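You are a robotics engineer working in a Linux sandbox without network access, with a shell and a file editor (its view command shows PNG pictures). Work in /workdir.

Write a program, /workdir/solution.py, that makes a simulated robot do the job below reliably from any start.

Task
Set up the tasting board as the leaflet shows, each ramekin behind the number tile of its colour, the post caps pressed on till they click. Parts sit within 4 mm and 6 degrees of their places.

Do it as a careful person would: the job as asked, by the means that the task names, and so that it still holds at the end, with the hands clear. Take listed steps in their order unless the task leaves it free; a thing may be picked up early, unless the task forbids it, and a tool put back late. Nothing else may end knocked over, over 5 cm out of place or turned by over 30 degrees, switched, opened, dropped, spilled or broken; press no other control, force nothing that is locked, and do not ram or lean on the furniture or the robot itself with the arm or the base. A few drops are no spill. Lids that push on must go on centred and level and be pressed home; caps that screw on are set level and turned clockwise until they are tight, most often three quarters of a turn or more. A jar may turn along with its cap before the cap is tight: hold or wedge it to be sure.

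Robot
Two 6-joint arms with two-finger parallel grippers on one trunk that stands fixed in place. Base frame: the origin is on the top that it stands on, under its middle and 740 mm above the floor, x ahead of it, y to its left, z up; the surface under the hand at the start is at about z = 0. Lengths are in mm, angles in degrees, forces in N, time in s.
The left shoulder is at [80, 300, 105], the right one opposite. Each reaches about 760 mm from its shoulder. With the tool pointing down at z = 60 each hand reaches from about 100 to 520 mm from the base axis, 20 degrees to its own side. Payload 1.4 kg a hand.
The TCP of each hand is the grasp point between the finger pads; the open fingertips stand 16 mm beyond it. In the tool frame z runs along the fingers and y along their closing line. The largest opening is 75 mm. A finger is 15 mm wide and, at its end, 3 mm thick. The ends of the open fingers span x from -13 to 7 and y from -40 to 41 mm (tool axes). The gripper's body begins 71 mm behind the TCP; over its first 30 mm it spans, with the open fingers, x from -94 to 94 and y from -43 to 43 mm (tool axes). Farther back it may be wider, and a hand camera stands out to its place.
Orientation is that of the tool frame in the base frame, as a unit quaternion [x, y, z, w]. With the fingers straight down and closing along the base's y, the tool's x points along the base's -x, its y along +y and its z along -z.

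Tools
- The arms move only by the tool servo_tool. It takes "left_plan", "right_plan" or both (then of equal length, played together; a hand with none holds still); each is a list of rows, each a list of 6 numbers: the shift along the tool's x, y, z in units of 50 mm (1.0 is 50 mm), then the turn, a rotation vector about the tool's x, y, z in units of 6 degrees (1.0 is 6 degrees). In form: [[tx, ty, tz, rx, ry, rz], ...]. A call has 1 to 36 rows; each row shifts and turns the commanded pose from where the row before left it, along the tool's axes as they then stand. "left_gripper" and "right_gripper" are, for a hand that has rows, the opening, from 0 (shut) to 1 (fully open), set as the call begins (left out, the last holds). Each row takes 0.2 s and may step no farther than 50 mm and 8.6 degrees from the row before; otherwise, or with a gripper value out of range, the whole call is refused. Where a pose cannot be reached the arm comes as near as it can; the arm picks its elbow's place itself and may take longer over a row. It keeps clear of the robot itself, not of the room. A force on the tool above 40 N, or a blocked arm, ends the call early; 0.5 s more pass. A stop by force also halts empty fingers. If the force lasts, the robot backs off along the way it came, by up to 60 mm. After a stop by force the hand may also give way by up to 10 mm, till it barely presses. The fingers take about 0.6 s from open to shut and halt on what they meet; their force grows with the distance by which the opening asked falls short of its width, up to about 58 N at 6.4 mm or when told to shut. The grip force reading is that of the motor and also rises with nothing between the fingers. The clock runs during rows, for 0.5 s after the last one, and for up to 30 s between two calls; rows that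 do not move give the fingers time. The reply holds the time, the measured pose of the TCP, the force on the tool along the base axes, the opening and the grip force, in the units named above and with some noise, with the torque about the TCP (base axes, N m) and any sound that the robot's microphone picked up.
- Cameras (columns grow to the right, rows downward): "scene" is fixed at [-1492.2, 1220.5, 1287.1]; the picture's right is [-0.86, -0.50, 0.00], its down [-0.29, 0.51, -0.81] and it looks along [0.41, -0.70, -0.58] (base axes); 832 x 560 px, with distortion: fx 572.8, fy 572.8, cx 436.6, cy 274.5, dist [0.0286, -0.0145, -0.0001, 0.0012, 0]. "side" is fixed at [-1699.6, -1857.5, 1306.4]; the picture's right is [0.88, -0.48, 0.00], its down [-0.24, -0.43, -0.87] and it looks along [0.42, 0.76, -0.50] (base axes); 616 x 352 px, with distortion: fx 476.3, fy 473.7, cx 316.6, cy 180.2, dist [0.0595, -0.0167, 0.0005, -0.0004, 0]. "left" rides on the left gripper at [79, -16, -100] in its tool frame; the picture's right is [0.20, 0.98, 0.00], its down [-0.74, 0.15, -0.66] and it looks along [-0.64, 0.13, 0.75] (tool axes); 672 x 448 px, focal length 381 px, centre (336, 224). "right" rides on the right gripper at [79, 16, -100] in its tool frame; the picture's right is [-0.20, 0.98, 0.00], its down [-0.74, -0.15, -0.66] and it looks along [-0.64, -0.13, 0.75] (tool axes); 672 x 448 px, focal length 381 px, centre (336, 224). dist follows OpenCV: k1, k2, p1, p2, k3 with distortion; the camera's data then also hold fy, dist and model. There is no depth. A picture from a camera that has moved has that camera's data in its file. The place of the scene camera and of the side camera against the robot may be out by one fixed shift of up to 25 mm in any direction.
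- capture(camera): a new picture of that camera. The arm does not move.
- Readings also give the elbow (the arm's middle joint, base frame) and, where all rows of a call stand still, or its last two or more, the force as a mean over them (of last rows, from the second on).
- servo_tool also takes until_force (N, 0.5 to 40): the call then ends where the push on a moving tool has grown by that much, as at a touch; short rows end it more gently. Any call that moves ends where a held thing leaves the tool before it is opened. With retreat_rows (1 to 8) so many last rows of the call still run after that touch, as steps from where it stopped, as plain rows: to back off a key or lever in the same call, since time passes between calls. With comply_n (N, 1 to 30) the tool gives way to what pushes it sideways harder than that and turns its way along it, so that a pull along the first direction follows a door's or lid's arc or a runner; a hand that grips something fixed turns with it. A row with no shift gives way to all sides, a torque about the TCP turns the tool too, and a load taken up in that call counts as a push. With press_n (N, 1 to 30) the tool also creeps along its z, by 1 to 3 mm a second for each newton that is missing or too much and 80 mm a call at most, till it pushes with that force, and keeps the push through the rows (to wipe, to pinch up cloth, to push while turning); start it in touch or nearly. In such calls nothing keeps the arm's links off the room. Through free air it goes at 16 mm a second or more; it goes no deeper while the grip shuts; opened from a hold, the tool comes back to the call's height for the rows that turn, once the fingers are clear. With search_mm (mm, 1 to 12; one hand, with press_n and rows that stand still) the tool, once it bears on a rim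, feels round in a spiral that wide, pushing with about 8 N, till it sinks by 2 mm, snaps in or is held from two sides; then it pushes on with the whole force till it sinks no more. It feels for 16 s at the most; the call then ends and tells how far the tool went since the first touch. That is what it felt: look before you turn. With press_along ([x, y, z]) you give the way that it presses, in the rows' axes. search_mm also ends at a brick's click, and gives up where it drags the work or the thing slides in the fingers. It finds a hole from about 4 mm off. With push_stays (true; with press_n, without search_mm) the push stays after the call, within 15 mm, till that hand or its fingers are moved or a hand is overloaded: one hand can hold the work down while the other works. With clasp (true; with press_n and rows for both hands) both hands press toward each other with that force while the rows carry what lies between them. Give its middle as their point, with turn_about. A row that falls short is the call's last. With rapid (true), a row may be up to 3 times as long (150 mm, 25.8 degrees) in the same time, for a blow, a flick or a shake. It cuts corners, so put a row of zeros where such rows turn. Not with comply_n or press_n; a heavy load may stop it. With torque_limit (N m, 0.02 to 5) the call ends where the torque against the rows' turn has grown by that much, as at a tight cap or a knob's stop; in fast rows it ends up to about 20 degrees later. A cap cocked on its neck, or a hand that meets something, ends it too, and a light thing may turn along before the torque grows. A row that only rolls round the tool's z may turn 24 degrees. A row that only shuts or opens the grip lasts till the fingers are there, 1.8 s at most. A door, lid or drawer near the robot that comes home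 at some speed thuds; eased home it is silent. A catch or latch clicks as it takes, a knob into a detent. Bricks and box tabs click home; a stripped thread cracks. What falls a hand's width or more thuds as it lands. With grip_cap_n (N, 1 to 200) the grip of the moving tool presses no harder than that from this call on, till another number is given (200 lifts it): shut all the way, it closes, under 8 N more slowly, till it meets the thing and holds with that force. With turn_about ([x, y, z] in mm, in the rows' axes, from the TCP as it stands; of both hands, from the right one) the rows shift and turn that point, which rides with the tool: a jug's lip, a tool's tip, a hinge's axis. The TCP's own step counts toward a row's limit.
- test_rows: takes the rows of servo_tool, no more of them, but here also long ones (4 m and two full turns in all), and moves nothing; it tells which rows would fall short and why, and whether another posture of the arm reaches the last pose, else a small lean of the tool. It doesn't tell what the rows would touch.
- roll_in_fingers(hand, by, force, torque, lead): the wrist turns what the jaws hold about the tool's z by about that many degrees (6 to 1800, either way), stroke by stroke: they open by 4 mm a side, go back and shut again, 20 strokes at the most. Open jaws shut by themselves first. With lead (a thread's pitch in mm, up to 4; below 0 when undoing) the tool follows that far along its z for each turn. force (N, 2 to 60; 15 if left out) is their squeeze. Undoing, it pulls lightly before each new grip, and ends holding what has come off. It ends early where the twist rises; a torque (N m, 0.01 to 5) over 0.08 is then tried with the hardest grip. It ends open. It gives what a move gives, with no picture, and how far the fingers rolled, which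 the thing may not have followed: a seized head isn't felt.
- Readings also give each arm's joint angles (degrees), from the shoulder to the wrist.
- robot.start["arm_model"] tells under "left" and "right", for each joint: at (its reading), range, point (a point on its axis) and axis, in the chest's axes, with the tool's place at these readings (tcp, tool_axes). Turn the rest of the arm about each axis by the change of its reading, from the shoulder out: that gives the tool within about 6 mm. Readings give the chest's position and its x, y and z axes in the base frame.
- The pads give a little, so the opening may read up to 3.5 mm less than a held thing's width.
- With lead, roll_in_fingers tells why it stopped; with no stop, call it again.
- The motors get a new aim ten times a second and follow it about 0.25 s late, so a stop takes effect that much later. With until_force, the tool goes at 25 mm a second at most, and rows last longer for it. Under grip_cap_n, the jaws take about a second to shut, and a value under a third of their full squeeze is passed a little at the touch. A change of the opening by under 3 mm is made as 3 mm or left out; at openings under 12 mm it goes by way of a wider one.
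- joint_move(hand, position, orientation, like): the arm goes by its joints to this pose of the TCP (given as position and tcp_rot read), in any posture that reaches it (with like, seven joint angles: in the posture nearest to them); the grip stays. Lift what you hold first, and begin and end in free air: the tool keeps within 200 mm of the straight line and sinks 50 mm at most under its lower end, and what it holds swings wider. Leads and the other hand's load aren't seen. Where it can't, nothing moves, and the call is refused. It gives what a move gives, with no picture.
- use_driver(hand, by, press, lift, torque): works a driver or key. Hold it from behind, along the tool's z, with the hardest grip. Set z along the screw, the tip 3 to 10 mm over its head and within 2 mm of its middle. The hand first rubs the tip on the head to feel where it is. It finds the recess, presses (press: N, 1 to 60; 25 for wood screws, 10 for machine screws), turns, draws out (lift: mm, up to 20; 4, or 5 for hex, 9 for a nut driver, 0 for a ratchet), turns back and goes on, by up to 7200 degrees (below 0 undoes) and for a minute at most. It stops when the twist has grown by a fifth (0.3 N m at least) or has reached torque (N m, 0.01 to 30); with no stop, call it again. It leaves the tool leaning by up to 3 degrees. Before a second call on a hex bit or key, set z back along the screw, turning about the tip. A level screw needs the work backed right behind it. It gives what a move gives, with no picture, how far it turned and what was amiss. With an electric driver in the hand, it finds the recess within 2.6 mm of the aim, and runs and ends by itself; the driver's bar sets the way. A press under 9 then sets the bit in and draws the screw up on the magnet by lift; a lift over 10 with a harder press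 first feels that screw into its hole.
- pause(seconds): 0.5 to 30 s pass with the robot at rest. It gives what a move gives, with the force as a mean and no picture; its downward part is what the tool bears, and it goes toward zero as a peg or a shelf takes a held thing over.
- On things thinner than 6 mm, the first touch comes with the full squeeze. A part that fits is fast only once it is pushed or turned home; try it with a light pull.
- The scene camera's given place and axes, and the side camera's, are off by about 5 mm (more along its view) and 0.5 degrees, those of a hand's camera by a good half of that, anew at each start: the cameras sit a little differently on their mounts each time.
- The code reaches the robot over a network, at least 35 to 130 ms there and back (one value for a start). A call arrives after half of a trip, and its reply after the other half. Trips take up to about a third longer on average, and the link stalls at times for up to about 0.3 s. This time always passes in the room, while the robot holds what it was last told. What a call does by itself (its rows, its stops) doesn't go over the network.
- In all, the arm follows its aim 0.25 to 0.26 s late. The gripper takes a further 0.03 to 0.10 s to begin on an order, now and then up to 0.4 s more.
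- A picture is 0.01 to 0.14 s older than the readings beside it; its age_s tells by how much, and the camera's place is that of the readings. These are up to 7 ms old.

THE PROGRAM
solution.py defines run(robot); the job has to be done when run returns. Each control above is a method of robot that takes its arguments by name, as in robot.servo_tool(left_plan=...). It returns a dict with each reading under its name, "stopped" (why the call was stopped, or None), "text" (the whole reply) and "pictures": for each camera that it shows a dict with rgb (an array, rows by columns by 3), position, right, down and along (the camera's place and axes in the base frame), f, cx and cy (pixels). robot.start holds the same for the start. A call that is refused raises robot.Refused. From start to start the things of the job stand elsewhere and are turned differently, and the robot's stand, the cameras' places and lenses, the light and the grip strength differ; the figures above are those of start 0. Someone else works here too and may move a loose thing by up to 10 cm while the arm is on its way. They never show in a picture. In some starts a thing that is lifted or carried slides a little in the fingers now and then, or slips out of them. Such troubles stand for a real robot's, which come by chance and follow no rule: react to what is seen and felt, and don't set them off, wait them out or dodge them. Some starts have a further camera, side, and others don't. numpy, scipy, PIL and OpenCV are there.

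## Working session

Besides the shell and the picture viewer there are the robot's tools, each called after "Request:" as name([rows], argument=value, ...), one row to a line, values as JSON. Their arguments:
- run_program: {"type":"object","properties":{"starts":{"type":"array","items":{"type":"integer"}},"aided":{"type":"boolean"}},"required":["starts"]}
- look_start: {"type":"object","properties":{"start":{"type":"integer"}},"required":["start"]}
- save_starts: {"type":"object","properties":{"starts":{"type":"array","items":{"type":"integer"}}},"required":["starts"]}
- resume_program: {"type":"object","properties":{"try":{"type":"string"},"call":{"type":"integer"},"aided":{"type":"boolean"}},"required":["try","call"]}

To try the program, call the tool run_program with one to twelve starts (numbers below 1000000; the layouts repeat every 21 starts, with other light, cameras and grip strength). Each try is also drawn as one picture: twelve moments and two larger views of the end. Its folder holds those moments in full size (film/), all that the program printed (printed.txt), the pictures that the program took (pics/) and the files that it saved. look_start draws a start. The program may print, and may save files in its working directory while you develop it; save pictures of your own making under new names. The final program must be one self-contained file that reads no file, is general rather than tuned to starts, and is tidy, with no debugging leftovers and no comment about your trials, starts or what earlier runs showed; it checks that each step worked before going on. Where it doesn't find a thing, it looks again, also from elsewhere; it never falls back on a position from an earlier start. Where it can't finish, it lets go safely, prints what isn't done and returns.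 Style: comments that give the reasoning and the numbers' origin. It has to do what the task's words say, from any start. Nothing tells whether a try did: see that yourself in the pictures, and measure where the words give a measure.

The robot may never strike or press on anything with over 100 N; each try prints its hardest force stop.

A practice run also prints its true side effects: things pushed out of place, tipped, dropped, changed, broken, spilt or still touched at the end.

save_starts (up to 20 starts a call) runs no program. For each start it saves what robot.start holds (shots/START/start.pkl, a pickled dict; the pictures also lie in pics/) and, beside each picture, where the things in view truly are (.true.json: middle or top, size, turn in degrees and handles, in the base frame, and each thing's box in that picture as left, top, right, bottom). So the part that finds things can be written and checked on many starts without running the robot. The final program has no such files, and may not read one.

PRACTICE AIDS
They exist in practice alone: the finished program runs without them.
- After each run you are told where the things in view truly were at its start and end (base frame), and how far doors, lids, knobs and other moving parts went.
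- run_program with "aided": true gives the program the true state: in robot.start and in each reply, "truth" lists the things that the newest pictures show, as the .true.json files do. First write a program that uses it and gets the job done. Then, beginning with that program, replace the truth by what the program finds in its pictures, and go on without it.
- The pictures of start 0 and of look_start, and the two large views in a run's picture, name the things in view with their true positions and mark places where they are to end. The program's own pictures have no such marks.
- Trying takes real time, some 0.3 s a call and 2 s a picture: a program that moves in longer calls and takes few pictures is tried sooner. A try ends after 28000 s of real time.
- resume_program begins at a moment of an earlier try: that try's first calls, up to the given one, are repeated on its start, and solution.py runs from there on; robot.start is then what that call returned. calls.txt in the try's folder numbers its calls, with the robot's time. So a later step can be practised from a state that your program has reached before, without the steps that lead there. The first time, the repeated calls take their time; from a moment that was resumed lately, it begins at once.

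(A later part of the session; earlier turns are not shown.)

Request:
run_program(starts=[42,43,45,46,47,48,50,51,53,56,59,62], aided=true)

```text
start 42: the program ran to its end; ended at 1636 s after 779 calls; force stops 0; side effects: none; picture: runs/026_start42/film.png
truly, at the start (base frame, mm): tasting board middle [449.0, 32.0, 12.0], turned -82.0 degrees; tasting ramekin middle [483.0, 275.0, 17.0], turned -99.0 degrees; number tile middle [250.0, 114.0, 23.0], turned -98.0 degrees; tasting spoon middle [441.0, -375.0, 70.0], turned -59.0 degrees; tasting ramekin middle [398.0, 273.0, 17.0], turned -71.0 degrees; number tile middle [229.0, -28.0, 23.0], turned -98.0 degrees; tasting spoon middle [493.0, -345.0, 70.0], turned -59.0 degrees; tasting ramekin middle [460.0, 357.0, 17.0], turned -81.0 degrees; number tile middle [260.0, 185.0, 23.0], turned -98.0 degrees; tasting spoon middle [544.0, -314.0, 70.0], turned -59.0 degrees; tasting ramekin middle [333.0, 373.0, 17.0], turned -88.0 degrees; number tile middle [239.0, 43.0, 23.0], turned -98.0 degrees; tasting spoon middle [596.0, -284.0, 70.0], turned -59.0 degrees; rail post middle [441.0, -183.0, 49.0], turned -87.0 degrees; rail post middle [512.0, -179.0, 49.0], turned -87.0 degrees; spoon rail middle [343.0, 16.0, 6.0], turned -84.0 degrees
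truly, at the end (base frame, mm): tasting board middle [449.0, 31.0, 12.0], turned -82.0 degrees; tasting ramekin middle [427.0, 144.0, 33.0], turned -122.0 degrees; number tile middle [378.0, 136.0, 32.0], turned 98.0 degrees; tasting spoon middle [506.0, 1.0, 81.0], turned -82.0 degrees; tasting ramekin middle [438.0, 68.0, 33.0], turned -63.0 degrees; number tile middle [388.0, 62.0, 32.0], turned -83.0 degrees; tasting spoon middle [496.0, 76.0, 81.0], turned -83.0 degrees; tasting ramekin middle [448.0, -6.0, 33.0], turned -137.0 degrees; number tile middle [398.0, -13.0, 32.0], turned -83.0 degrees; tasting spoon middle [545.0, -59.0, 4.0], turned 8.0 degrees; tasting ramekin middle [459.0, -82.0, 33.0], turned -138.0 degrees; number tile middle [409.0, -90.0, 32.0], turned -82.0 degrees; tasting spoon middle [516.0, -74.0, 81.0], turned -83.0 degrees; rail post middle [480.0, 193.0, 53.0], turned 8.0 degrees; rail post middle [521.0, -116.0, 53.0], turned -83.0 degrees; spoon rail middle [501.0, 39.0, 80.0], turned -82.0 degrees
Not in place: cap x 1, spoon x 1; DEVDROP

start 43: the program ran to its end; ended at 1696 s after 771 calls; force stops 0; side effects: none; picture: runs/026_start43/film.png
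truly, at the start (base frame, mm): tasting board middle [432.0, -46.0, 12.0], turned -102.0 degrees; tasting ramekin middle [539.0, 176.0, 17.0], turned -91.0 degrees; number tile middle [300.0, 62.0, 23.0], turned -107.0 degrees; tasting spoon middle [418.0, -393.0, 70.0], turned -118.0 degrees; tasting ramekin middle [414.0, 192.0, 17.0], turned -101.0 degrees; number tile middle [258.0, -76.0, 23.0], turned -107.0 degrees; tasting spoon middle [471.0, -421.0, 70.0], turned -118.0 degrees; tasting ramekin middle [585.0, 284.0, 17.0], turned -86.0 degrees; number tile middle [321.0, 131.0, 23.0], turned -107.0 degrees; tasting spoon middle [524.0, -448.0, 70.0], turned -118.0 degrees; tasting ramekin middle [471.0, 301.0, 17.0], turned -65.0 degrees; number tile middle [279.0, -7.0, 23.0], turned -107.0 degrees; tasting spoon middle [578.0, -476.0, 70.0], turned -118.0 degrees; rail post middle [372.0, -283.0, 49.0], turned -123.0 degrees; rail post middle [432.0, -322.0, 49.0], turned -123.0 degrees; spoon rail middle [182.0, 125.0, 6.0], turned -116.0 degrees
truly, at the end (base frame, mm): tasting board middle [433.0, -46.0, 12.0], turned -102.0 degrees; tasting ramekin middle [449.0, 66.0, 33.0], turned -102.0 degrees; number tile middle [354.0, -147.0, 32.0], turned 78.0 degrees; tasting spoon middle [460.0, -169.0, 81.0], turned -102.0 degrees; tasting ramekin middle [435.0, -7.0, 33.0], turned -128.0 degrees; number tile middle [385.0, 3.0, 32.0], turned -102.0 degrees; tasting spoon middle [476.0, -95.0, 81.0], turned -101.0 degrees; tasting ramekin middle [419.0, -82.0, 33.0], turned -124.0 degrees; number tile middle [370.0, -72.0, 32.0], turned -102.0 degrees; tasting spoon middle [537.0, -31.0, 4.0], turned 6.0 degrees; tasting ramekin middle [404.0,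 -158.0, 33.0], turned -123.0 degrees; number tile middle [401.0, 76.0, 32.0], turned -102.0 degrees; tasting spoon middle [491.0, -20.0, 81.0], turned -101.0 degrees; rail post middle [515.0, 96.0, 53.0], turned -12.0 degrees; rail post middle [452.0, -210.0, 53.0], turned -102.0 degrees; spoon rail middle [483.0, -58.0, 80.0], turned -102.0 degrees
Not in place: cap x 1, spoon x 1; the fingers missed the tile

start 45: the program ran to its end; ended at 2466 s after 1128 calls; force stops 0; side effects: none; picture: runs/026_start45/film.png
truly, at the start (base frame, mm): tasting board middle [471.0, 95.0, 12.0], turned -100.0 degrees; tasting ramekin middle [560.0, 329.0, 17.0], turned -100.0 degrees; number tile middle [330.0, 118.0, 23.0], turned -106.0 degrees; tasting spoon middle [293.0, -181.0, 70.0], turned -98.0 degrees; tasting ramekin middle [327.0, 297.0, 17.0], turned -133.0 degrees; number tile middle [290.0, -20.0, 23.0], turned -106.0 degrees; tasting spoon middle [352.0, -190.0, 70.0], turned -98.0 degrees; tasting ramekin middle [684.0, 395.0, 17.0], turned -110.0 degrees; number tile middle [350.0, 187.0, 23.0], turned -106.0 degrees; tasting spoon middle [412.0, -198.0, 70.0], turned -98.0 degrees; tasting ramekin middle [463.0, 431.0, 17.0], turned -66.0 degrees; number tile middle [310.0, 49.0, 23.0], turned -106.0 degrees; tasting spoon middle [471.0, -206.0, 70.0], turned -98.0 degrees; rail post middle [372.0, -100.0, 49.0], turned -104.0 degrees; rail post middle [442.0, -117.0, 49.0], turned -104.0 degrees; spoon rail middle [221.0, 81.0, 6.0], turned 72.0 degrees
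truly, at the end (base frame, mm): tasting board middle [471.0, 95.0, 12.0], turned -100.0 degrees; tasting ramekin middle [484.0, 208.0, 33.0], turned -108.0 degrees; number tile middle [436.0, 217.0, 32.0], turned 79.0 degrees; tasting spoon middle [480.0, -125.0, 16.0], turned -157.0 degrees; tasting ramekin middle [472.0, 134.0, 33.0], turned -157.0 degrees; number tile middle [422.0, 143.0, 32.0], turned -100.0 degrees; tasting spoon middle [542.0, 198.0, 81.0], turned -100.0 degrees; tasting ramekin middle [458.0, 59.0, 33.0], turned 162.0 degrees; number tile middle [409.0, 68.0, 32.0], turned -100.0 degrees; tasting spoon middle [529.0, 123.0, 81.0], turned -99.0 degrees; tasting ramekin middle [445.0, -15.0, 33.0], turned -120.0 degrees; number tile middle [396.0, -8.0, 32.0], turned -100.0 degrees; tasting spoon middle [504.0, -26.0, 81.0], turned -99.0 degrees; rail post middle [549.0, 240.0, 53.0], turned -100.0 degrees; rail post middle [496.0, -67.0, 53.0], turned -100.0 degrees; spoon rail middle [522.0, 87.0, 80.0], turned 80.0 degrees
Not in place: spoon x 1; DEVDROP

start 46: the program ran to its end; ended at 2409 s after 1119 calls; force stops 0; side effects: none; picture: runs/026_start46/film.png
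truly, at the start (base frame, mm): tasting board middle [441.0, 168.0, 12.0], turned -98.0 degrees; tasting ramekin middle [504.0, 416.0, 17.0], turned -103.0 degrees; number tile middle [231.0, 251.0, 23.0], turned -83.0 degrees; tasting spoon middle [273.0, -109.0, 70.0], turned -128.0 degrees; tasting ramekin middle [411.0, 420.0, 17.0], turned -112.0 degrees; number tile middle [249.0, 108.0, 23.0], turned -83.0 degrees; tasting spoon middle [320.0, -147.0, 70.0], turned -128.0 degrees; tasting ramekin middle [589.0, 499.0, 17.0], turned -107.0 degrees; number tile middle [222.0, 323.0, 23.0], turned -83.0 degrees; tasting spoon middle [367.0, -184.0, 70.0], turned -128.0 degrees; tasting ramekin middle [438.0, 517.0, 17.0], turned -91.0 degrees; number tile middle [240.0, 180.0, 23.0], turned -83.0 degrees; tasting spoon middle [414.0, -221.0, 70.0], turned -128.0 degrees; rail post middle [339.0, -41.0, 49.0], turned -91.0 degrees; rail post middle [411.0, -42.0, 49.0], turned -91.0 degrees; spoon rail middle [334.0, 192.0, 6.0], turned -97.0 degrees
truly, at the end (base frame, mm): tasting board middle [441.0, 168.0, 12.0], turned -98.0 degrees; tasting ramekin middle [451.0, 283.0, 33.0], turned -127.0 degrees; number tile middle [401.0, 289.0, 32.0], turned -98.0 degrees; tasting spoon middle [476.0, 50.0, 89.0], turned -142.0 degrees; tasting ramekin middle [440.0, 207.0, 33.0], turned -135.0 degrees; number tile middle [391.0, 213.0, 32.0], turned 82.0 degrees; tasting spoon middle [508.0, 274.0, 81.0], turned -95.0 degrees; tasting ramekin middle [430.0, 130.0, 33.0], turned -149.0 degrees; number tile middle [380.0, 139.0, 32.0], turned -98.0 degrees; tasting spoon middle [498.0, 199.0, 81.0], turned -97.0 degrees; tasting ramekin middle [419.0, 56.0,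 33.0], turned -159.0 degrees; number tile middle [371.0, 63.0, 32.0], turned -98.0 degrees; tasting spoon middle [488.0, 123.0, 81.0], turned -97.0 degrees; rail post middle [472.0, 7.0, 53.0], turned 82.0 degrees; rail post middle [514.0, 316.0, 53.0], turned -98.0 degrees; spoon rail middle [493.0, 162.0, 80.0], turned -98.0 degrees
Not in place: spoon x 1; DEVDROP

start 47: the program ran to its end; ended at 1688 s after 805 calls; force stops 0; side effects: none; picture: runs/026_start47/film.png
truly, at the start (base frame, mm): tasting board middle [412.0, 14.0, 12.0], turned -93.0 degrees; tasting ramekin middle [465.0, 253.0, 17.0], turned -74.0 degrees; number tile middle [226.0, -34.0, 23.0], turned -107.0 degrees; tasting spoon middle [324.0, -327.0, 70.0], turned -102.0 degrees; tasting ramekin middle [349.0, 247.0, 17.0], turned -63.0 degrees; tasting spoon middle [383.0, -340.0, 70.0], turned -102.0 degrees; tasting ramekin middle [478.0, 360.0, 17.0], turned -86.0 degrees; number tile middle [247.0, 35.0, 23.0], turned -107.0 degrees; tasting spoon middle [442.0, -352.0, 70.0], turned -102.0 degrees; tasting ramekin middle [384.0, 361.0, 17.0], turned -98.0 degrees; number tile middle [204.0, -103.0, 23.0], turned -107.0 degrees; tasting spoon middle [500.0, -365.0, 70.0], turned -102.0 degrees; rail post middle [314.0, -212.0, 49.0], turned -128.0 degrees; rail post middle [371.0, -256.0, 49.0], turned -128.0 degrees; spoon rail middle [298.0, 21.0, 6.0], turned -93.0 degrees; post cap middle [174.0, 206.0, 9.0], turned 108.0 degrees
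truly, at the end (base frame, mm): tasting board middle [412.0, 14.0, 12.0], turned -93.0 degrees; tasting ramekin middle [412.0, 129.0, 33.0], turned -120.0 degrees; number tile middle [362.0, 131.0, 32.0], turned -93.0 degrees; tasting spoon middle [458.0, -102.0, 81.0], turned -94.0 degrees; tasting ramekin middle [408.0, 53.0, 33.0], turned -84.0 degrees; number tile middle [260.0, -25.0, 20.0], turned 166.0 degrees; tasting spoon middle [435.0, -84.0, 28.0], turned -12.0 degrees; tasting ramekin middle [403.0, -23.0, 33.0], turned -147.0 degrees; number tile middle [353.0, -20.0, 32.0], turned 87.0 degrees; tasting spoon middle [443.0, -203.0, 4.0], turned -117.0 degrees; tasting ramekin middle [399.0, -99.0, 33.0], turned -160.0 degrees; number tile middle [349.0, -97.0, 32.0], turned -93.0 degrees; tasting spoon middle [462.0, -26.0, 81.0], turned -95.0 degrees; rail post middle [456.0, -144.0, 53.0], turned 177.0 degrees; rail post middle [473.0, 167.0, 53.0], turned -93.0 degrees; spoon rail middle [465.0, 12.0, 80.0], turned -93.0 degrees
Not in place: spoon x 2, tile x 1; no way is found to get every tile to its place

start 48: the program ran to its end; ended at 689 s after 328 calls; force stops 0; side effects: none; picture: runs/026_start48/film.png
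truly, at the start (base frame, mm): tasting board middle [440.0, -16.0, 12.0], turned -106.0 degrees; tasting ramekin middle [526.0, 213.0, 17.0], turned -107.0 degrees; number tile middle [283.0, 86.0, 23.0], turned -107.0 degrees; tasting spoon middle [231.0, -369.0, 70.0], turned -89.0 degrees; tasting ramekin middle [433.0, 215.0, 17.0], turned -103.0 degrees; number tile middle [242.0, -52.0, 23.0], turned -107.0 degrees; tasting spoon middle [291.0, -368.0, 70.0], turned -89.0 degrees; tasting ramekin middle [631.0, 251.0, 17.0], turned -132.0 degrees; tasting spoon middle [350.0, -367.0, 70.0], turned -89.0 degrees; tasting ramekin middle [523.0, 302.0, 17.0], turned -80.0 degrees; number tile middle [262.0, 17.0, 23.0], turned -107.0 degrees; tasting spoon middle [410.0, -366.0, 70.0], turned -89.0 degrees; rail post middle [244.0, -216.0, 49.0], turned -92.0 degrees; rail post middle [316.0, -218.0, 49.0], turned -92.0 degrees; spoon rail middle [325.0, 12.0, 6.0], turned -100.0 degrees; post cap middle [319.0, 239.0, 9.0], turned -133.0 degrees
truly, at the end (base frame, mm): tasting board middle [440.0, -16.0, 12.0], turned -106.0 degrees; tasting ramekin middle [464.0, 96.0, 33.0], turned -123.0 degrees; number tile middle [283.0, 86.0, 23.0], turned -107.0 degrees; tasting spoon middle [231.0, -369.0, 70.0], turned -89.0 degrees; tasting ramekin middle [445.0, 23.0, 33.0], turned -117.0 degrees; number tile middle [242.0, -52.0, 23.0], turned -107.0 degrees; tasting spoon middle [291.0, -368.0, 70.0], turned -89.0 degrees; tasting ramekin middle [424.0, -51.0, 33.0], turned 167.0 degrees; number tile middle [303.0, 155.0, 23.0], turned -107.0 degrees; tasting spoon middle [350.0, -367.0, 70.0], turned -89.0 degrees; tasting ramekin middle [403.0, -124.0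, 33.0], turned -128.0 degrees; number tile middle [262.0, 17.0, 23.0], turned -107.0 degrees; tasting spoon middle [410.0, -366.0, 70.0], turned -89.0 degrees; rail post middle [532.0, 120.0, 53.0], turned -15.0 degrees; rail post middle [448.0, -181.0, 53.0], turned -106.0 degrees; spoon rail middle [490.0, -31.0, 80.0], turned -106.0 degrees
Not in place: cap x 1, spoon x 4, tile x 4; no way is found to get every cap to its place

start 50: the program ran to its end; ended at 531 s after 268 calls; force stops 0; side effects: none; picture: runs/026_start50/film.png
truly, at the start (base frame, mm): tasting board middle [362.0, 23.0, 12.0], turned -90.0 degrees; tasting ramekin middle [414.0, 266.0, 17.0], turned -92.0 degrees; number tile middle [201.0, 26.0, 23.0], turned -94.0 degrees; tasting spoon middle [256.0, -369.0, 70.0], turned -63.0 degrees; tasting ramekin middle [334.0, 273.0, 17.0], turned -115.0 degrees; number tile middle [191.0, -118.0, 23.0], turned -94.0 degrees; tasting spoon middle [310.0, -342.0, 70.0], turned -62.0 degrees; tasting ramekin middle [513.0, 350.0, 17.0], turned -124.0 degrees; number tile middle [205.0, 98.0, 23.0], turned -94.0 degrees; tasting spoon middle [363.0, -314.0, 70.0], turned -62.0 degrees; tasting ramekin middle [411.0, 363.0, 17.0], turned -62.0 degrees; number tile middle [196.0, -46.0, 23.0], turned -94.0 degrees; tasting spoon middle [414.0, -288.0, 70.0], turned -3.0 degrees; rail post middle [283.0, -205.0, 49.0], turned -94.0 degrees; rail post middle [355.0, -209.0, 49.0], turned -94.0 degrees; spoon rail middle [249.0, 64.0, 6.0], turned -93.0 degrees
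truly, at the end (base frame, mm): tasting board middle [362.0, 23.0, 12.0], turned -90.0 degrees; tasting ramekin middle [356.0, 138.0, 33.0], turned 126.0 degrees; number tile middle [201.0, 26.0, 23.0], turned -94.0 degrees; tasting spoon middle [256.0, -369.0, 70.0], turned -63.0 degrees; tasting ramekin middle [356.0, 62.0, 33.0], turned -160.0 degrees; number tile middle [191.0, -118.0, 23.0], turned -94.0 degrees; tasting spoon middle [310.0, -342.0, 70.0], turned -62.0 degrees; tasting ramekin middle [356.0, -14.0, 33.0], turned -169.0 degrees; number tile middle [205.0, 98.0, 23.0], turned -94.0 degrees; tasting spoon middle [363.0, -314.0, 70.0], turned -62.0 degrees; tasting ramekin middle [357.0, -90.0, 33.0], turned -138.0 degrees; number tile middle [196.0, -46.0, 23.0], turned -94.0 degrees; tasting spoon middle [414.0, -288.0, 70.0], turned -3.0 degrees; rail post middle [414.0, 179.0, 53.0], turned -1.0 degrees; rail post middle [414.0, -133.0, 53.0], turned -90.0 degrees; spoon rail middle [413.0, 23.0, 80.0], turned -90.0 degrees
Not in place: cap x 1, spoon x 4, tile x 4; no way is found to get every cap to its place

start 51: the program ran to its end; ended at 1760 s after 842 calls; force stops 0; side effects: none; picture: runs/026_start51/film.png
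truly, at the start (base frame, mm): tasting board middle [444.0, 54.0, 12.0], turned -77.0 degrees; tasting ramekin middle [436.0, 287.0, 17.0], turned -79.0 degrees; number tile middle [256.0, -20.0, 23.0], turned -85.0 degrees; tasting spoon middle [357.0, -389.0, 70.0], turned -21.0 degrees; tasting ramekin middle [352.0, 274.0, 17.0], turned -73.0 degrees; number tile middle [270.0, -163.0, 23.0], turned -85.0 degrees; tasting ramekin middle [479.0, 381.0, 17.0], turned -86.0 degrees; number tile middle [249.0, 52.0, 23.0], turned -85.0 degrees; tasting spoon middle [444.0, -307.0, 70.0], turned -44.0 degrees; tasting ramekin middle [311.0, 379.0, 17.0], turned -82.0 degrees; number tile middle [263.0, -91.0, 23.0], turned -85.0 degrees; tasting spoon middle [489.0, -266.0, 70.0], turned -38.0 degrees; rail post middle [423.0, -195.0, 49.0], turned -97.0 degrees; rail post middle [495.0, -203.0, 49.0], turned -97.0 degrees; spoon rail middle [309.0, 14.0, 6.0], turned -77.0 degrees; post cap middle [215.0, 115.0, 9.0], turned -52.0 degrees
truly, at the end (base frame, mm): tasting board middle [444.0, 54.0, 12.0], turned -77.0 degrees; tasting ramekin middle [412.0, 164.0, 33.0], turned -96.0 degrees; number tile middle [364.0, 153.0, 32.0], turned -77.0 degrees; tasting spoon middle [520.0, -46.0, 81.0], turned -77.0 degrees; tasting ramekin middle [429.0, 89.0, 33.0], turned -105.0 degrees; number tile middle [381.0, 79.0, 32.0], turned -77.0 degrees; tasting spoon middle [502.0, 28.0, 81.0], turned -76.0 degrees; tasting ramekin middle [447.0, 15.0, 33.0], turned -132.0 degrees; number tile middle [398.0, 4.0, 32.0], turned -78.0 degrees; tasting spoon middle [487.0, 103.0, 81.0], turned -78.0 degrees; tasting ramekin middle [463.0, -59.0, 33.0], turned -149.0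 degrees; number tile middle [414.0, -70.0, 32.0], turned -77.0 degrees; tasting spoon middle [270.0, 177.0, 4.0], turned -10.0 degrees; rail post middle [461.0, 217.0, 53.0], turned 11.0 degrees; rail post middle [528.0, -87.0, 53.0], turned -77.0 degrees; spoon rail middle [494.0, 66.0, 80.0], turned -78.0 degrees
Not in place: spoon x 1; DEVDROP

start 53: the program ran to its end; ended at 1858 s after 870 calls; force stops 0; side effects: none; picture: runs/026_start53/film.png
truly, at the start (base frame, mm): tasting board middle [425.0, 42.0, 12.0], turned -78.0 degrees; tasting ramekin middle [413.0, 279.0, 17.0], turned -93.0 degrees; number tile middle [227.0, 48.0, 23.0], turned -99.0 degrees; tasting spoon middle [344.0, -341.0, 70.0], turned -91.0 degrees; tasting ramekin middle [295.0, 244.0, 17.0], turned -67.0 degrees; number tile middle [204.0, -95.0, 23.0], turned -99.0 degrees; tasting spoon middle [404.0, -342.0, 70.0], turned -91.0 degrees; tasting ramekin middle [489.0, 387.0, 17.0], turned -98.0 degrees; number tile middle [239.0, 119.0, 23.0], turned -99.0 degrees; tasting spoon middle [464.0, -342.0, 70.0], turned -91.0 degrees; tasting ramekin middle [351.0, 351.0, 17.0], turned -63.0 degrees; number tile middle [216.0, -23.0, 23.0], turned -99.0 degrees; tasting spoon middle [524.0, -343.0, 70.0], turned -91.0 degrees; rail post middle [424.0, -249.0, 49.0], turned -63.0 degrees; rail post middle [488.0, -216.0, 49.0], turned -63.0 degrees; spoon rail middle [325.0, -1.0, 6.0], turned -79.0 degrees
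truly, at the end (base frame, mm): tasting board middle [425.0, 42.0, 12.0], turned -78.0 degrees; tasting ramekin middle [394.0, 153.0, 33.0], turned -127.0 degrees; number tile middle [345.0, 142.0, 32.0], turned -78.0 degrees; tasting spoon middle [499.0, -58.0, 81.0], turned -79.0 degrees; tasting ramekin middle [411.0, 79.0, 33.0], turned -83.0 degrees; number tile middle [362.0, 68.0, 32.0], turned -78.0 degrees; tasting spoon middle [493.0, 93.0, 6.0], turned -171.0 degrees; tasting ramekin middle [427.0, 5.0, 33.0], turned -145.0 degrees; number tile middle [379.0, -6.0, 32.0], turned -78.0 degrees; tasting spoon middle [468.0, 91.0, 81.0], turned -78.0 degrees; tasting ramekin middle [442.0, -70.0, 33.0], turned -127.0 degrees; number tile middle [394.0, -81.0, 32.0], turned -77.0 degrees; tasting spoon middle [485.0, 16.0, 81.0], turned -76.0 degrees; rail post middle [442.0, 206.0, 53.0], turned 12.0 degrees; rail post middle [509.0, -99.0, 53.0], turned -79.0 degrees; spoon rail middle [475.0, 54.0, 80.0], turned -77.0 degrees
Not in place: spoon x 1; no way is found to get every spoon to its place

start 56: the program ran to its end; ended at 404 s after 190 calls; force stops 0; side effects: none; picture: runs/026_start56/film.png
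truly, at the start (base frame, mm): tasting board middle [440.0, 37.0, 12.0], turned -75.0 degrees; tasting ramekin middle [439.0, 313.0, 17.0], turned -80.0 degrees; number tile middle [231.0, 121.0, 23.0], turned -81.0 degrees; tasting spoon middle [450.0, -364.0, 70.0], turned -59.0 degrees; tasting ramekin middle [328.0, 251.0, 17.0], turned -83.0 degrees; number tile middle [253.0, -21.0, 23.0], turned -81.0 degrees; tasting spoon middle [502.0, -333.0, 70.0], turned -59.0 degrees; tasting ramekin middle [524.0, 406.0, 17.0], turned -57.0 degrees; number tile middle [221.0, 192.0, 23.0], turned -81.0 degrees; tasting spoon middle [553.0, -302.0, 70.0], turned -59.0 degrees; tasting ramekin middle [340.0, 351.0, 17.0], turned -98.0 degrees; number tile middle [242.0, 50.0, 23.0], turned -81.0 degrees; tasting spoon middle [604.0, -271.0, 70.0], turned -59.0 degrees; rail post middle [368.0, -229.0, 49.0], turned -69.0 degrees; rail post middle [435.0, -203.0, 49.0], turned -69.0 degrees; spoon rail middle [316.0, 10.0, 6.0], turned -80.0 degrees
truly, at the end (base frame, mm): tasting board middle [440.0, 37.0, 12.0], turned -75.0 degrees; tasting ramekin middle [404.0, 146.0, 33.0], turned -110.0 degrees; number tile middle [231.0, 121.0, 23.0], turned -81.0 degrees; tasting spoon middle [450.0, -364.0, 70.0], turned -59.0 degrees; tasting ramekin middle [423.0, 72.0, 33.0], turned -97.0 degrees; number tile middle [253.0, -21.0, 23.0], turned -81.0 degrees; tasting spoon middle [502.0, -333.0, 70.0], turned -59.0 degrees; tasting ramekin middle [443.0, -1.0, 33.0], turned -101.0 degrees; number tile middle [221.0, 192.0, 23.0], turned -81.0 degrees; tasting spoon middle [553.0, -302.0, 70.0], turned -59.0 degrees; tasting ramekin middle [462.0, -75.0, 33.0],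 turned -161.0 degrees; number tile middle [242.0, 50.0, 23.0], turned -81.0 degrees; tasting spoon middle [604.0, -271.0, 70.0], turned -59.0 degrees; rail post middle [369.0, -229.0, 49.0], turned -69.0 degrees; rail post middle [562.0, -116.0, 19.0], turned 92.0 degrees; spoon rail middle [316.0, 10.0, 6.0], turned -80.0 degrees
Not in place: post x 2, rail x 1, cap x 2, spoon x 4, tile x 4; no way is found to get every post to its place

start 59: the program ran to its end; ended at 1775 s after 818 calls; force stops 0; side effects: none; picture: runs/026_start59/film.png
truly, at the start (base frame, mm): tasting board middle [484.0, 70.0, 12.0], turned -107.0 degrees; tasting ramekin middle [584.0, 300.0, 17.0], turned -111.0 degrees; number tile middle [304.0, 142.0, 23.0], turned -121.0 degrees; tasting spoon middle [279.0, -182.0, 70.0], turned -116.0 degrees; tasting ramekin middle [470.0, 325.0, 17.0], turned -98.0 degrees; number tile middle [229.0, 19.0, 23.0], turned -121.0 degrees; tasting spoon middle [333.0, -209.0, 70.0], turned -116.0 degrees; tasting ramekin middle [602.0, 414.0, 17.0], turned 84.0 degrees; number tile middle [341.0, 204.0, 23.0], turned -121.0 degrees; tasting spoon middle [386.0, -236.0, 70.0], turned -116.0 degrees; tasting ramekin middle [515.0, 396.0, 17.0], turned -113.0 degrees; number tile middle [267.0, 80.0, 23.0], turned -121.0 degrees; tasting spoon middle [439.0, -266.0, 70.0], turned -117.0 degrees; rail post middle [346.0, -128.0, 49.0], turned -109.0 degrees; rail post middle [414.0, -152.0, 49.0], turned -109.0 degrees; spoon rail middle [381.0, 108.0, 6.0], turned -103.0 degrees
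truly, at the end (base frame, mm): tasting board middle [484.0, 70.0, 12.0], turned -107.0 degrees; tasting ramekin middle [511.0, 182.0, 33.0], turned -127.0 degrees; number tile middle [463.0, 196.0, 32.0], turned -107.0 degrees; tasting spoon middle [567.0, 164.0, 81.0], turned -106.0 degrees; tasting ramekin middle [489.0, 108.0, 33.0], turned -115.0 degrees; number tile middle [441.0, 122.0, 32.0], turned -107.0 degrees; tasting spoon middle [545.0, 91.0, 81.0], turned -107.0 degrees; tasting ramekin middle [467.0, 35.0, 33.0], turned 52.0 degrees; number tile middle [419.0, 51.0, 32.0], turned -107.0 degrees; tasting spoon middle [523.0, 18.0, 81.0], turned -106.0 degrees; tasting ramekin middle [445.0, -38.0, 33.0], turned -162.0 degrees; number tile middle [397.0, -23.0, 32.0], turned 73.0 degrees; tasting spoon middle [500.0, -54.0, 81.0], turned -107.0 degrees; rail post middle [489.0, -94.0, 53.0], turned -107.0 degrees; rail post middle [579.0, 205.0, 53.0], turned -107.0 degrees; spoon rail middle [533.0, 55.0, 80.0], turned -107.0 degrees
Not in place: cap x 1; DEVDROP

start 62: the program ran to its end; ended at 2226 s after 981 calls; force stops 0; side effects: none; picture: runs/026_start62/film.png
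truly, at the start (base frame, mm): tasting board middle [423.0, -33.0, 12.0], turned -86.0 degrees; tasting ramekin middle [489.0, 257.0, 17.0], turned -87.0 degrees; number tile middle [232.0, 76.0, 23.0], turned -89.0 degrees; tasting spoon middle [346.0, -330.0, 70.0], turned -87.0 degrees; tasting ramekin middle [373.0, 198.0, 17.0], turned -72.0 degrees; number tile middle [234.0, -68.0, 23.0], turned -89.0 degrees; tasting spoon middle [406.0, -327.0, 70.0], turned -87.0 degrees; tasting ramekin middle [503.0, 363.0, 17.0], turned -98.0 degrees; number tile middle [231.0, 148.0, 23.0], turned -89.0 degrees; tasting spoon middle [465.0, -324.0, 70.0], turned -87.0 degrees; tasting ramekin middle [330.0, 306.0, 17.0], turned -83.0 degrees; number tile middle [233.0, 4.0, 23.0], turned -89.0 degrees; tasting spoon middle [525.0, -322.0, 70.0], turned -87.0 degrees; rail post middle [396.0, -248.0, 49.0], turned -92.0 degrees; rail post middle [468.0, -251.0, 49.0], turned -92.0 degrees; spoon rail middle [306.0, 17.0, 6.0], turned -86.0 degrees
truly, at the end (base frame, mm): tasting board middle [423.0, -33.0, 12.0], turned -86.0 degrees; tasting ramekin middle [409.0, 81.0, 33.0], turned -143.0 degrees; number tile middle [359.0, 77.0, 32.0], turned 93.0 degrees; tasting spoon middle [467.0, 84.0, 81.0], turned -86.0 degrees; tasting ramekin middle [413.0, 5.0, 33.0], turned -98.0 degrees; number tile middle [364.0, 1.0, 32.0], turned -86.0 degrees; tasting spoon middle [521.0, -156.0, 4.0], turned -173.0 degrees; tasting ramekin middle [419.0, -70.0, 33.0], turned -161.0 degrees; number tile middle [370.0, -74.0, 32.0], turned -86.0 degrees; tasting spoon middle [478.0, -68.0, 81.0], turned -86.0 degrees; tasting ramekin middle [424.0, -147.0, 33.0], turned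 -137.0 degrees; number tile middle [374.0, -150.0, 32.0], turned -86.0 degrees; tasting spoon middle [529.0, -160.0, 8.0], turned -174.0 degrees; rail post middle [464.0, 126.0, 53.0], turned -86.0 degrees; rail post middle [486.0, -185.0, 53.0], turned -85.0 degrees; spoon rail middle [475.0, -30.0, 80.0], turned -86.0 degrees
Not in place: spoon x 2; the tile can't be found
```

```bash
cd /workdir; ls; ls src dev; wc -l src/*; df -h . | tail -1; python3 dev/summ.py 026 2>&1 | head -150
```

```text
data
dev
pics
runs
shots
solution.py
src
src_bak1
src_bak2
src_bak3
src_bak4
src_bak5
start0
view
dev:
__pycache__
brief.sh
build.py
crop.py
data.py
ed.py
errm.py
exp1.py
fake.py
fing.py
fit0.py
harness.py
kin.py
lib0.py
logw.py
mont.py
mv.py
off.py
ov0.py
par.sh
pk.sh
replay.py
shapefit.py
smoke.py
stiff.py
stub.py
summ.py
t1.py
t10.py
t11.py
t12.py
t13.py
t14.py
t15.py
t16.py
t17.py
t18.py
t19.py
t2.py
t20.py
t21.py
t22.py
t23.py
t24.py
t25.py
t26.py
t27.py
t28.py
t29.py
t3.py
t30.py
t31.py
t32.py
t33.py
t34.py
t35.py
t36.py
t37.py
t38.py
t39.py
t4.py
t40.py
t41.py
t42.py
t43.py
t44.py
t45.py
t46.py
t47.py
t48.py
t49.py
t5.py
t50.py
t51.py
t52.py
t53.py
t54.py
t55.py
t56.py
t57.py
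t58.py
t59.py
t6.py
t60.py
t61.py
t62.py
t63.py
t64.py
t65.py
t66.py
t67.py
t7.py
t8.py
t9.py
tri0.py
truth.py
v1.py

src:
__pycache__
a_geom.py
b_arm.py
c_shapes.py
d_sight.py
e_world.py
f_plan.py
g_scout.py
h_job.py
head.txt
      0 src/__pycache__
    181 src/a_geom.py
    120 src/b_arm.py
    262 src/c_shapes.py
    194 src/d_sight.py
    305 src/e_world.py
    186 src/f_plan.py
    413 src/g_scout.py
    687 src/h_job.py
     19 src/head.txt
   2367 total
/dev/vda        252G   37G   45G  46% /
start42 t=1636 real=2670  30:Lram12>+ 55:Lram12 !58[ramekin isn't where it was] regain:ramekin seek:ramekin 66:Lram24>+ 95:Lram18>.+ 125:Lram35>+ 150:Rpos24>.+ 187:Rpos11> 206:Lpos47>+ 238:Lrai36>+ 267:Lcap19>(thud) !279[DEVDROP] seek:cap !287[no way is found to get every cap to its place]* GIVEUP 287:Lcap19>(thud) !298[DEVDROP] seek:cap 308:Lcap15>+(snap) 343:Rspo45>(thud) !356[DEVDROP] seek:spoon 370:Rspo62 !376[spoon isn't where it was] regain:spoon seek:spoon 384:Rspo62>+ 416:Rspo45>++ 451:Rspo59>++ 488:Rspo50>(thud) !498[DEVDROP] seek:spoon 512:Rspo54 !516[spoon isn't where it was] regain:spoon seek:spoon !530[no way is found to get every spoon to its place]* GIVEUP 530:Rspo19>+ 557:Rspo49>++ regain:junk 604:Ltil4> !615[DEVDROP] seek:tile0 625:Rtil4>+ regain:junk 653:Ltil9>+ 682:Ltil14>+ 710:Ltil10> !720[DEVDROP] seek:tile0 730:Ltil54>+ review:True finish
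start43 t=1696 real=2795  30:Lram18>+ 57:Lram17>+ 86:Lram30>+ 110:Lram41>+ 134:Rpos17> !146[DEVDROP] unload> !154[DEVDROP] unload>+ 181:Rpos11> 200:Lpos23>+ 231:Rrai35> !245[DEVDROP] seek:rail 253:Rrai29>+ 288:Lcap29>+(snap) 313:Rcap39> !327[DEVDROP] seek:cap !337[no way is found to get every cap to its place]* GIVEUP 345:Rspo35>++ 377:Rspo45>...++ 431:Rspo60>(thud) !443[DEVDROP] seek:spoon !459[no way is found to get every spoon to its place] regain:junk !459[no way is found to get every spoon to its place]* GIVEUP 459:Rspo60>++ 497:Ltil10> !509[DEVDROP] seek:tile0 523:Rtil90> seek:tile0 !554[tile can't be found] seek:tile0 regain:tile3 seek:tile3 regain:junk 579:Rtil53>+ 617:Ltil90 !632[fingers missed tile] regain:tile3 634:Rtil81> seek:tile3 664:Rtil54>+ 701:Ltil9>+ regain:junk 729:Ltil19>+ regain:junk review:True finish
start45 t=2466 real=3696  34:Lram11>+ 58:Lram23>+ 81:Lram23>+ 104:Lram47>+ 135:Lpos29> !147[DEVDROP] seek:post 155:Lpos90> seek:post 180:Lpos53> !192[DEVDROP] seek:post 206:Lpos117> seek:post 236:Lpos53>+ 269:Rpos24>+ 294:Rrai41>(thud) !309[DEVDROP] seek:rail 319:Rrai42>+ 347:Lcap29> !358[DEVDROP] seek:cap !370[cap can't be found] seek:cap !380[cap can't be found] seek:cap !390[cap can't be found] seek:cap 400:Lcap25>+(snap) 429:Lcap44 !432[cap isn't where it was] regain:cap seek:cap 438:Lcap135> seek:cap 465:Lcap90> seek:cap !494[cap can't be found] seek:cap 500:Rcap72> seek:cap 526:Rcap24>+(snap) 566:Lspo60>(thud) !582[DEVDROP] seek:spoon 600:Rspo108 !605[spoon isn't where it was] regain:spoon seek:spoon !617[no way is found to get every spoon to its place]* GIVEUP 617:Lspo60>...++ 687:Rspo55>++ 721:Rspo15>+ 748:Lspo55>++ 788:Ltil9> !800[DEVDROP] seek:tile0 810:Ltil89> seek:tile0 837:Ltil53>.......+ 927:Ltil9>........+ regain:junk 1001:Ltil9>+ 1030:Ltil15>.......+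 review:True finish
start46 t=2409 real=3699  30:Lram11>+ 54:Lram11>+ 80:Lram11>+ 103:Lram29>+ 125:Lpos18> !137[DEVDROP] seek:post 147:Rpos90>(thud) !161[DEVDROP] seek:post !173[post can't be found] seek:post 179:Rpos90> seek:post 206:Lpos44>+ !239[post doesn't go all way down] unload>+ !259[post doesn't go all way down] unload>+ !283[post doesn't go all way down] unload> seek:post 306:Rpos63>+ 335:Lpos24>+ 369:Rrai41> !383[DEVDROP] seek:rail 395:Rrai42>+ 426:Lcap14> !438[DEVDROP] seek:cap 446:Lcap89> seek:cap 470:Lcap72> seek:cap 496:Lcap19>+(snap) 529:Rcap30>+(snap) 567:Lspo35>(thud) !580[DEVDROP] seek:spoon 597:Rspo63>+..... !665[pped in row 6 (right hand): held thing left tool] seek:spoon !684[no way is found to get every spoon to its place]* GIVEUP 684:Lspo39>++ 725:Lspo50> !742[opped in row 5 (left hand): held thing left tool] seek:spoon 752:Rspo59>+ regain:spoon seek:spoon !806[spoon can't be found] seek:spoon 822:Lspo59>++ regain:junk 869:Lspo59>++ 904:Ltil5>+ 932:Ltil5> !943[DEVDROP] seek:tile1 953:Ltil90> seek:tile1 981:Ltil45>+ 1011:Ltil4>+ 1040:Ltil10>+ 1079:Ltil0>+ review:True finish
start47 t=1688 real=3206  30:Lram11>+ 57:Lram12>+ 80:Lram11>+ 104:Lram23>+ 125:Rpos11>+ 149:Lpos54>+ 179:Lrai30>+ 205:Lcap14> !218[DEVDROP] seek:cap 226:Lcap135> seek:cap 252:Lcap72> !262[DEVDROP] seek:cap 270:Rcap15>+(snap) 295:Lcap14>+(snap) 331:Rspo35>++ 372:Rspo45> !385[DEVDROP] seek:spoon !399[no way is found to get every spoon to its place] regain:spoon seek:spoon !415[no way is found to get every spoon to its place]* GIVEUP 415:Rspo44>(thud) !426[DEVDROP] seek:spoon !438[no way is found to get every spoon to its place]* GIVEUP 438:Rspo45>+...............+ 634:Ltil5>+ 666:Ltil10> !677[DEVDROP] seek:tile2 691:Rtil54>+ 727:Rtil4>...+ 772:Rtil14> !783[DEVDROP] seek:tile1 !793[no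 way is found to get every tile to its place]* GIVEUP review:True finish
start48 t=689 real=1260  30:Lram18>+ 53:Lram11>+ 78:Lram29>...+ 124:Lram35>+ 151:Rpos12>.+ 186:Lpos36>+ 216:Rrai36>+ 247:Lcap29>+(snap) 271:Rcap39> !286[DEVDROP] seek:cap !302[cap can't be found] seek:cap !316[cap can't be found] seek:cap !326[no way is found to get every cap to its place]* finish
start50 t=531 real=957  30:Lram11 !34[ramekin isn't where it was] regain:ramekin seek:ramekin 42:Lram11>+ 63:Lram12>+ 88:Lram17>+ 109:Lram0>+ 135:Rpos12>+ 161:Lpos36>+ 191:Lrai23>+ 220:Lcap9>+(snap) 244:Rcap19>(thud) !256[DEVDROP] seek:cap !266[no way is found to get every cap to its place]* finish
start51 t=1760 real=2916  30:Lram12>+ 54:Lram11>+ 80:Lram17>+ 105:Lram29>+ 128:Rpos29> !142[DEVDROP] unload> !149[DEVDROP] unload>+ 175:Rpos12> 195:Lpos47>.......+ 271:Lrai30> !283[DEVDROP] seek:rail 291:Lrai36>+ 322:Lcap14> !333[DEVDROP] seek:cap 341:Lcap10>+(snap) 367:Rcap29>+(snap) 404:Rspo45> !418[DEVDROP] seek:spoon 430:Rspo108> seek:spoon 463:Lspo99 !468[spoon isn't where it was] regain:spoon seek:spoon !482[no way is found to get every spoon to its place]* GIVEUP 482:Rspo14>+ 512:Rspo44>++ 554:Rspo54>++ 594:Rspo59>++ 636:Rtil10>+ 663:Ltil5>..+ 700:Rtil10> !713[DEVDROP] seek:tile2 723:Ltil90> seek:tile2 750:Ltil44>+ regain:junk 786:Rtil20>.+ review:True finish
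start53 t=1858 real=3042  30:Lram11>+ 54:Lram11>+ 78:Lram17>+ 102:Lram30>...+ 142:Rpos24>+ 173:Lpos54>......+ 236:Lrai36>+ 263:Lcap14>+(snap) 291:Rcap29> !305[DEVDROP] seek:cap 313:Lcap72> seek:cap 339:Lcap63>(thud) !351[DEVDROP] seek:cap 359:Lcap144> seek:cap !389[cap can't be found] seek:cap 395:Lcap90> seek:cap 422:Rcap72> seek:cap 450:Rcap25>+(snap) 488:Rspo44>++ 530:Rspo49> !541[DEVDROP] seek:spoon 551:Rspo63>+ 575:Rspo49>++ 622:Rspo15>+ 649:Lspo70> !664[DEVDROP] seek:spoon !684[no way is found to get every spoon to its place]* GIVEUP 684:Rspo60>++ 726:Ltil10>+ 760:Rtil5>.+ 797:Ltil9>+ 830:Ltil14>+ review:True finish
start56 t=404 real=778  30:Lram11>+ 53:Lram11>+ 76:Lram18>+ 101:Lram30>......+ !147[ramekin doesn't go all way down] unload>+ 167:Rpos30> !180[DEVDROP] seek:post !188[no way is found to get every post to its place]* finish
start59 t=1775 real=2937  30:Lram18>+ 57:Lram30>+ 82:Lram29>..+ 116:Lram35>+ 142:Rpos18> !157[DEVDROP] unload> !166[DEVDROP] seek:post 174:Rpos99> seek:post 200:Lpos53>+ 234:Rpos18>+ 261:Rrai42> !275[DEVDROP] seek:rail 285:Rrai42>...+ 339:Lcap39>+(snap) 368:Lcap44> !382[DEVDROP] seek:cap !408[cap can't be found] seek:cap !428[cap can't be found] seek:cap !444[cap can't be found] seek:cap !466[no way is found to get every cap to its place]* GIVEUP 474:Lspo50>++ 512:Lspo59> !526[DEVDROP] unload>++ 564:Rspo49>++ 607:Lspo60>++ 651:Ltil10> !663[DEVDROP] seek:tile0 669:Ltil10>+ 700:Ltil14>+ 738:Ltil15>..+ 774:Rtil5>.+ review:True finish
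start62 t=2226 real=3326  30:Lram12>+ 55:Lram11>+ 80:Lram23>+ 109:Lram35>+ 131:Rpos18>+ 161:Rpos48>............+ 271:Lrai36>.+ 304:Lcap14>(thud) !316[DEVDROP] seek:cap 324:Lcap90> !335[DEVDROP] seek:cap 343:Lcap45>+(snap) 372:Rcap24>+(snap) 409:Rspo35>++ 450:Rspo45> !461[DEVDROP] seek:spoon !477[no way is found to get every spoon to its place]* GIVEUP 477:Rspo44>++ 518:Rspo50>(thud) !530[DEVDROP] seek:spoon regain:junk 548:Rspo14> !559[pped in row 6 (right hand): held thing left tool] seek:spoon !571[spoon can't be found] seek:spoon !581[spoon can't be found] seek:spoon regain:junk regain:spoon seek:spoon 613:Rspo90 !624[fingers missed spoon] regain:spoon seek:spoon !634[no way is found to get every spoon to its place]* GIVEUP 634:Rspo49> 654:Lspo59>++ 692:Rtil4>+ 721:Ltil4> !732[DEVDROP] seek:tile0 746:Ltil80> seek:tile0 775:Ltil54> !787[DEVDROP] seek:tile0 797:Rtil135> seek:tile0 !831[tile can't be found] seek:tile0 !841[tile can't be found] seek:tile0 !851[tile can't be found] seek:tile0 !861[tile can't be found] seek:tile0 !871[tile can't be found] seek:tile0 879:Ltil53>+ 913:Rtil9>+ 943:Ltil15>+ regain:junk review:True finishwc: src/__pycache__: Is a directory
```

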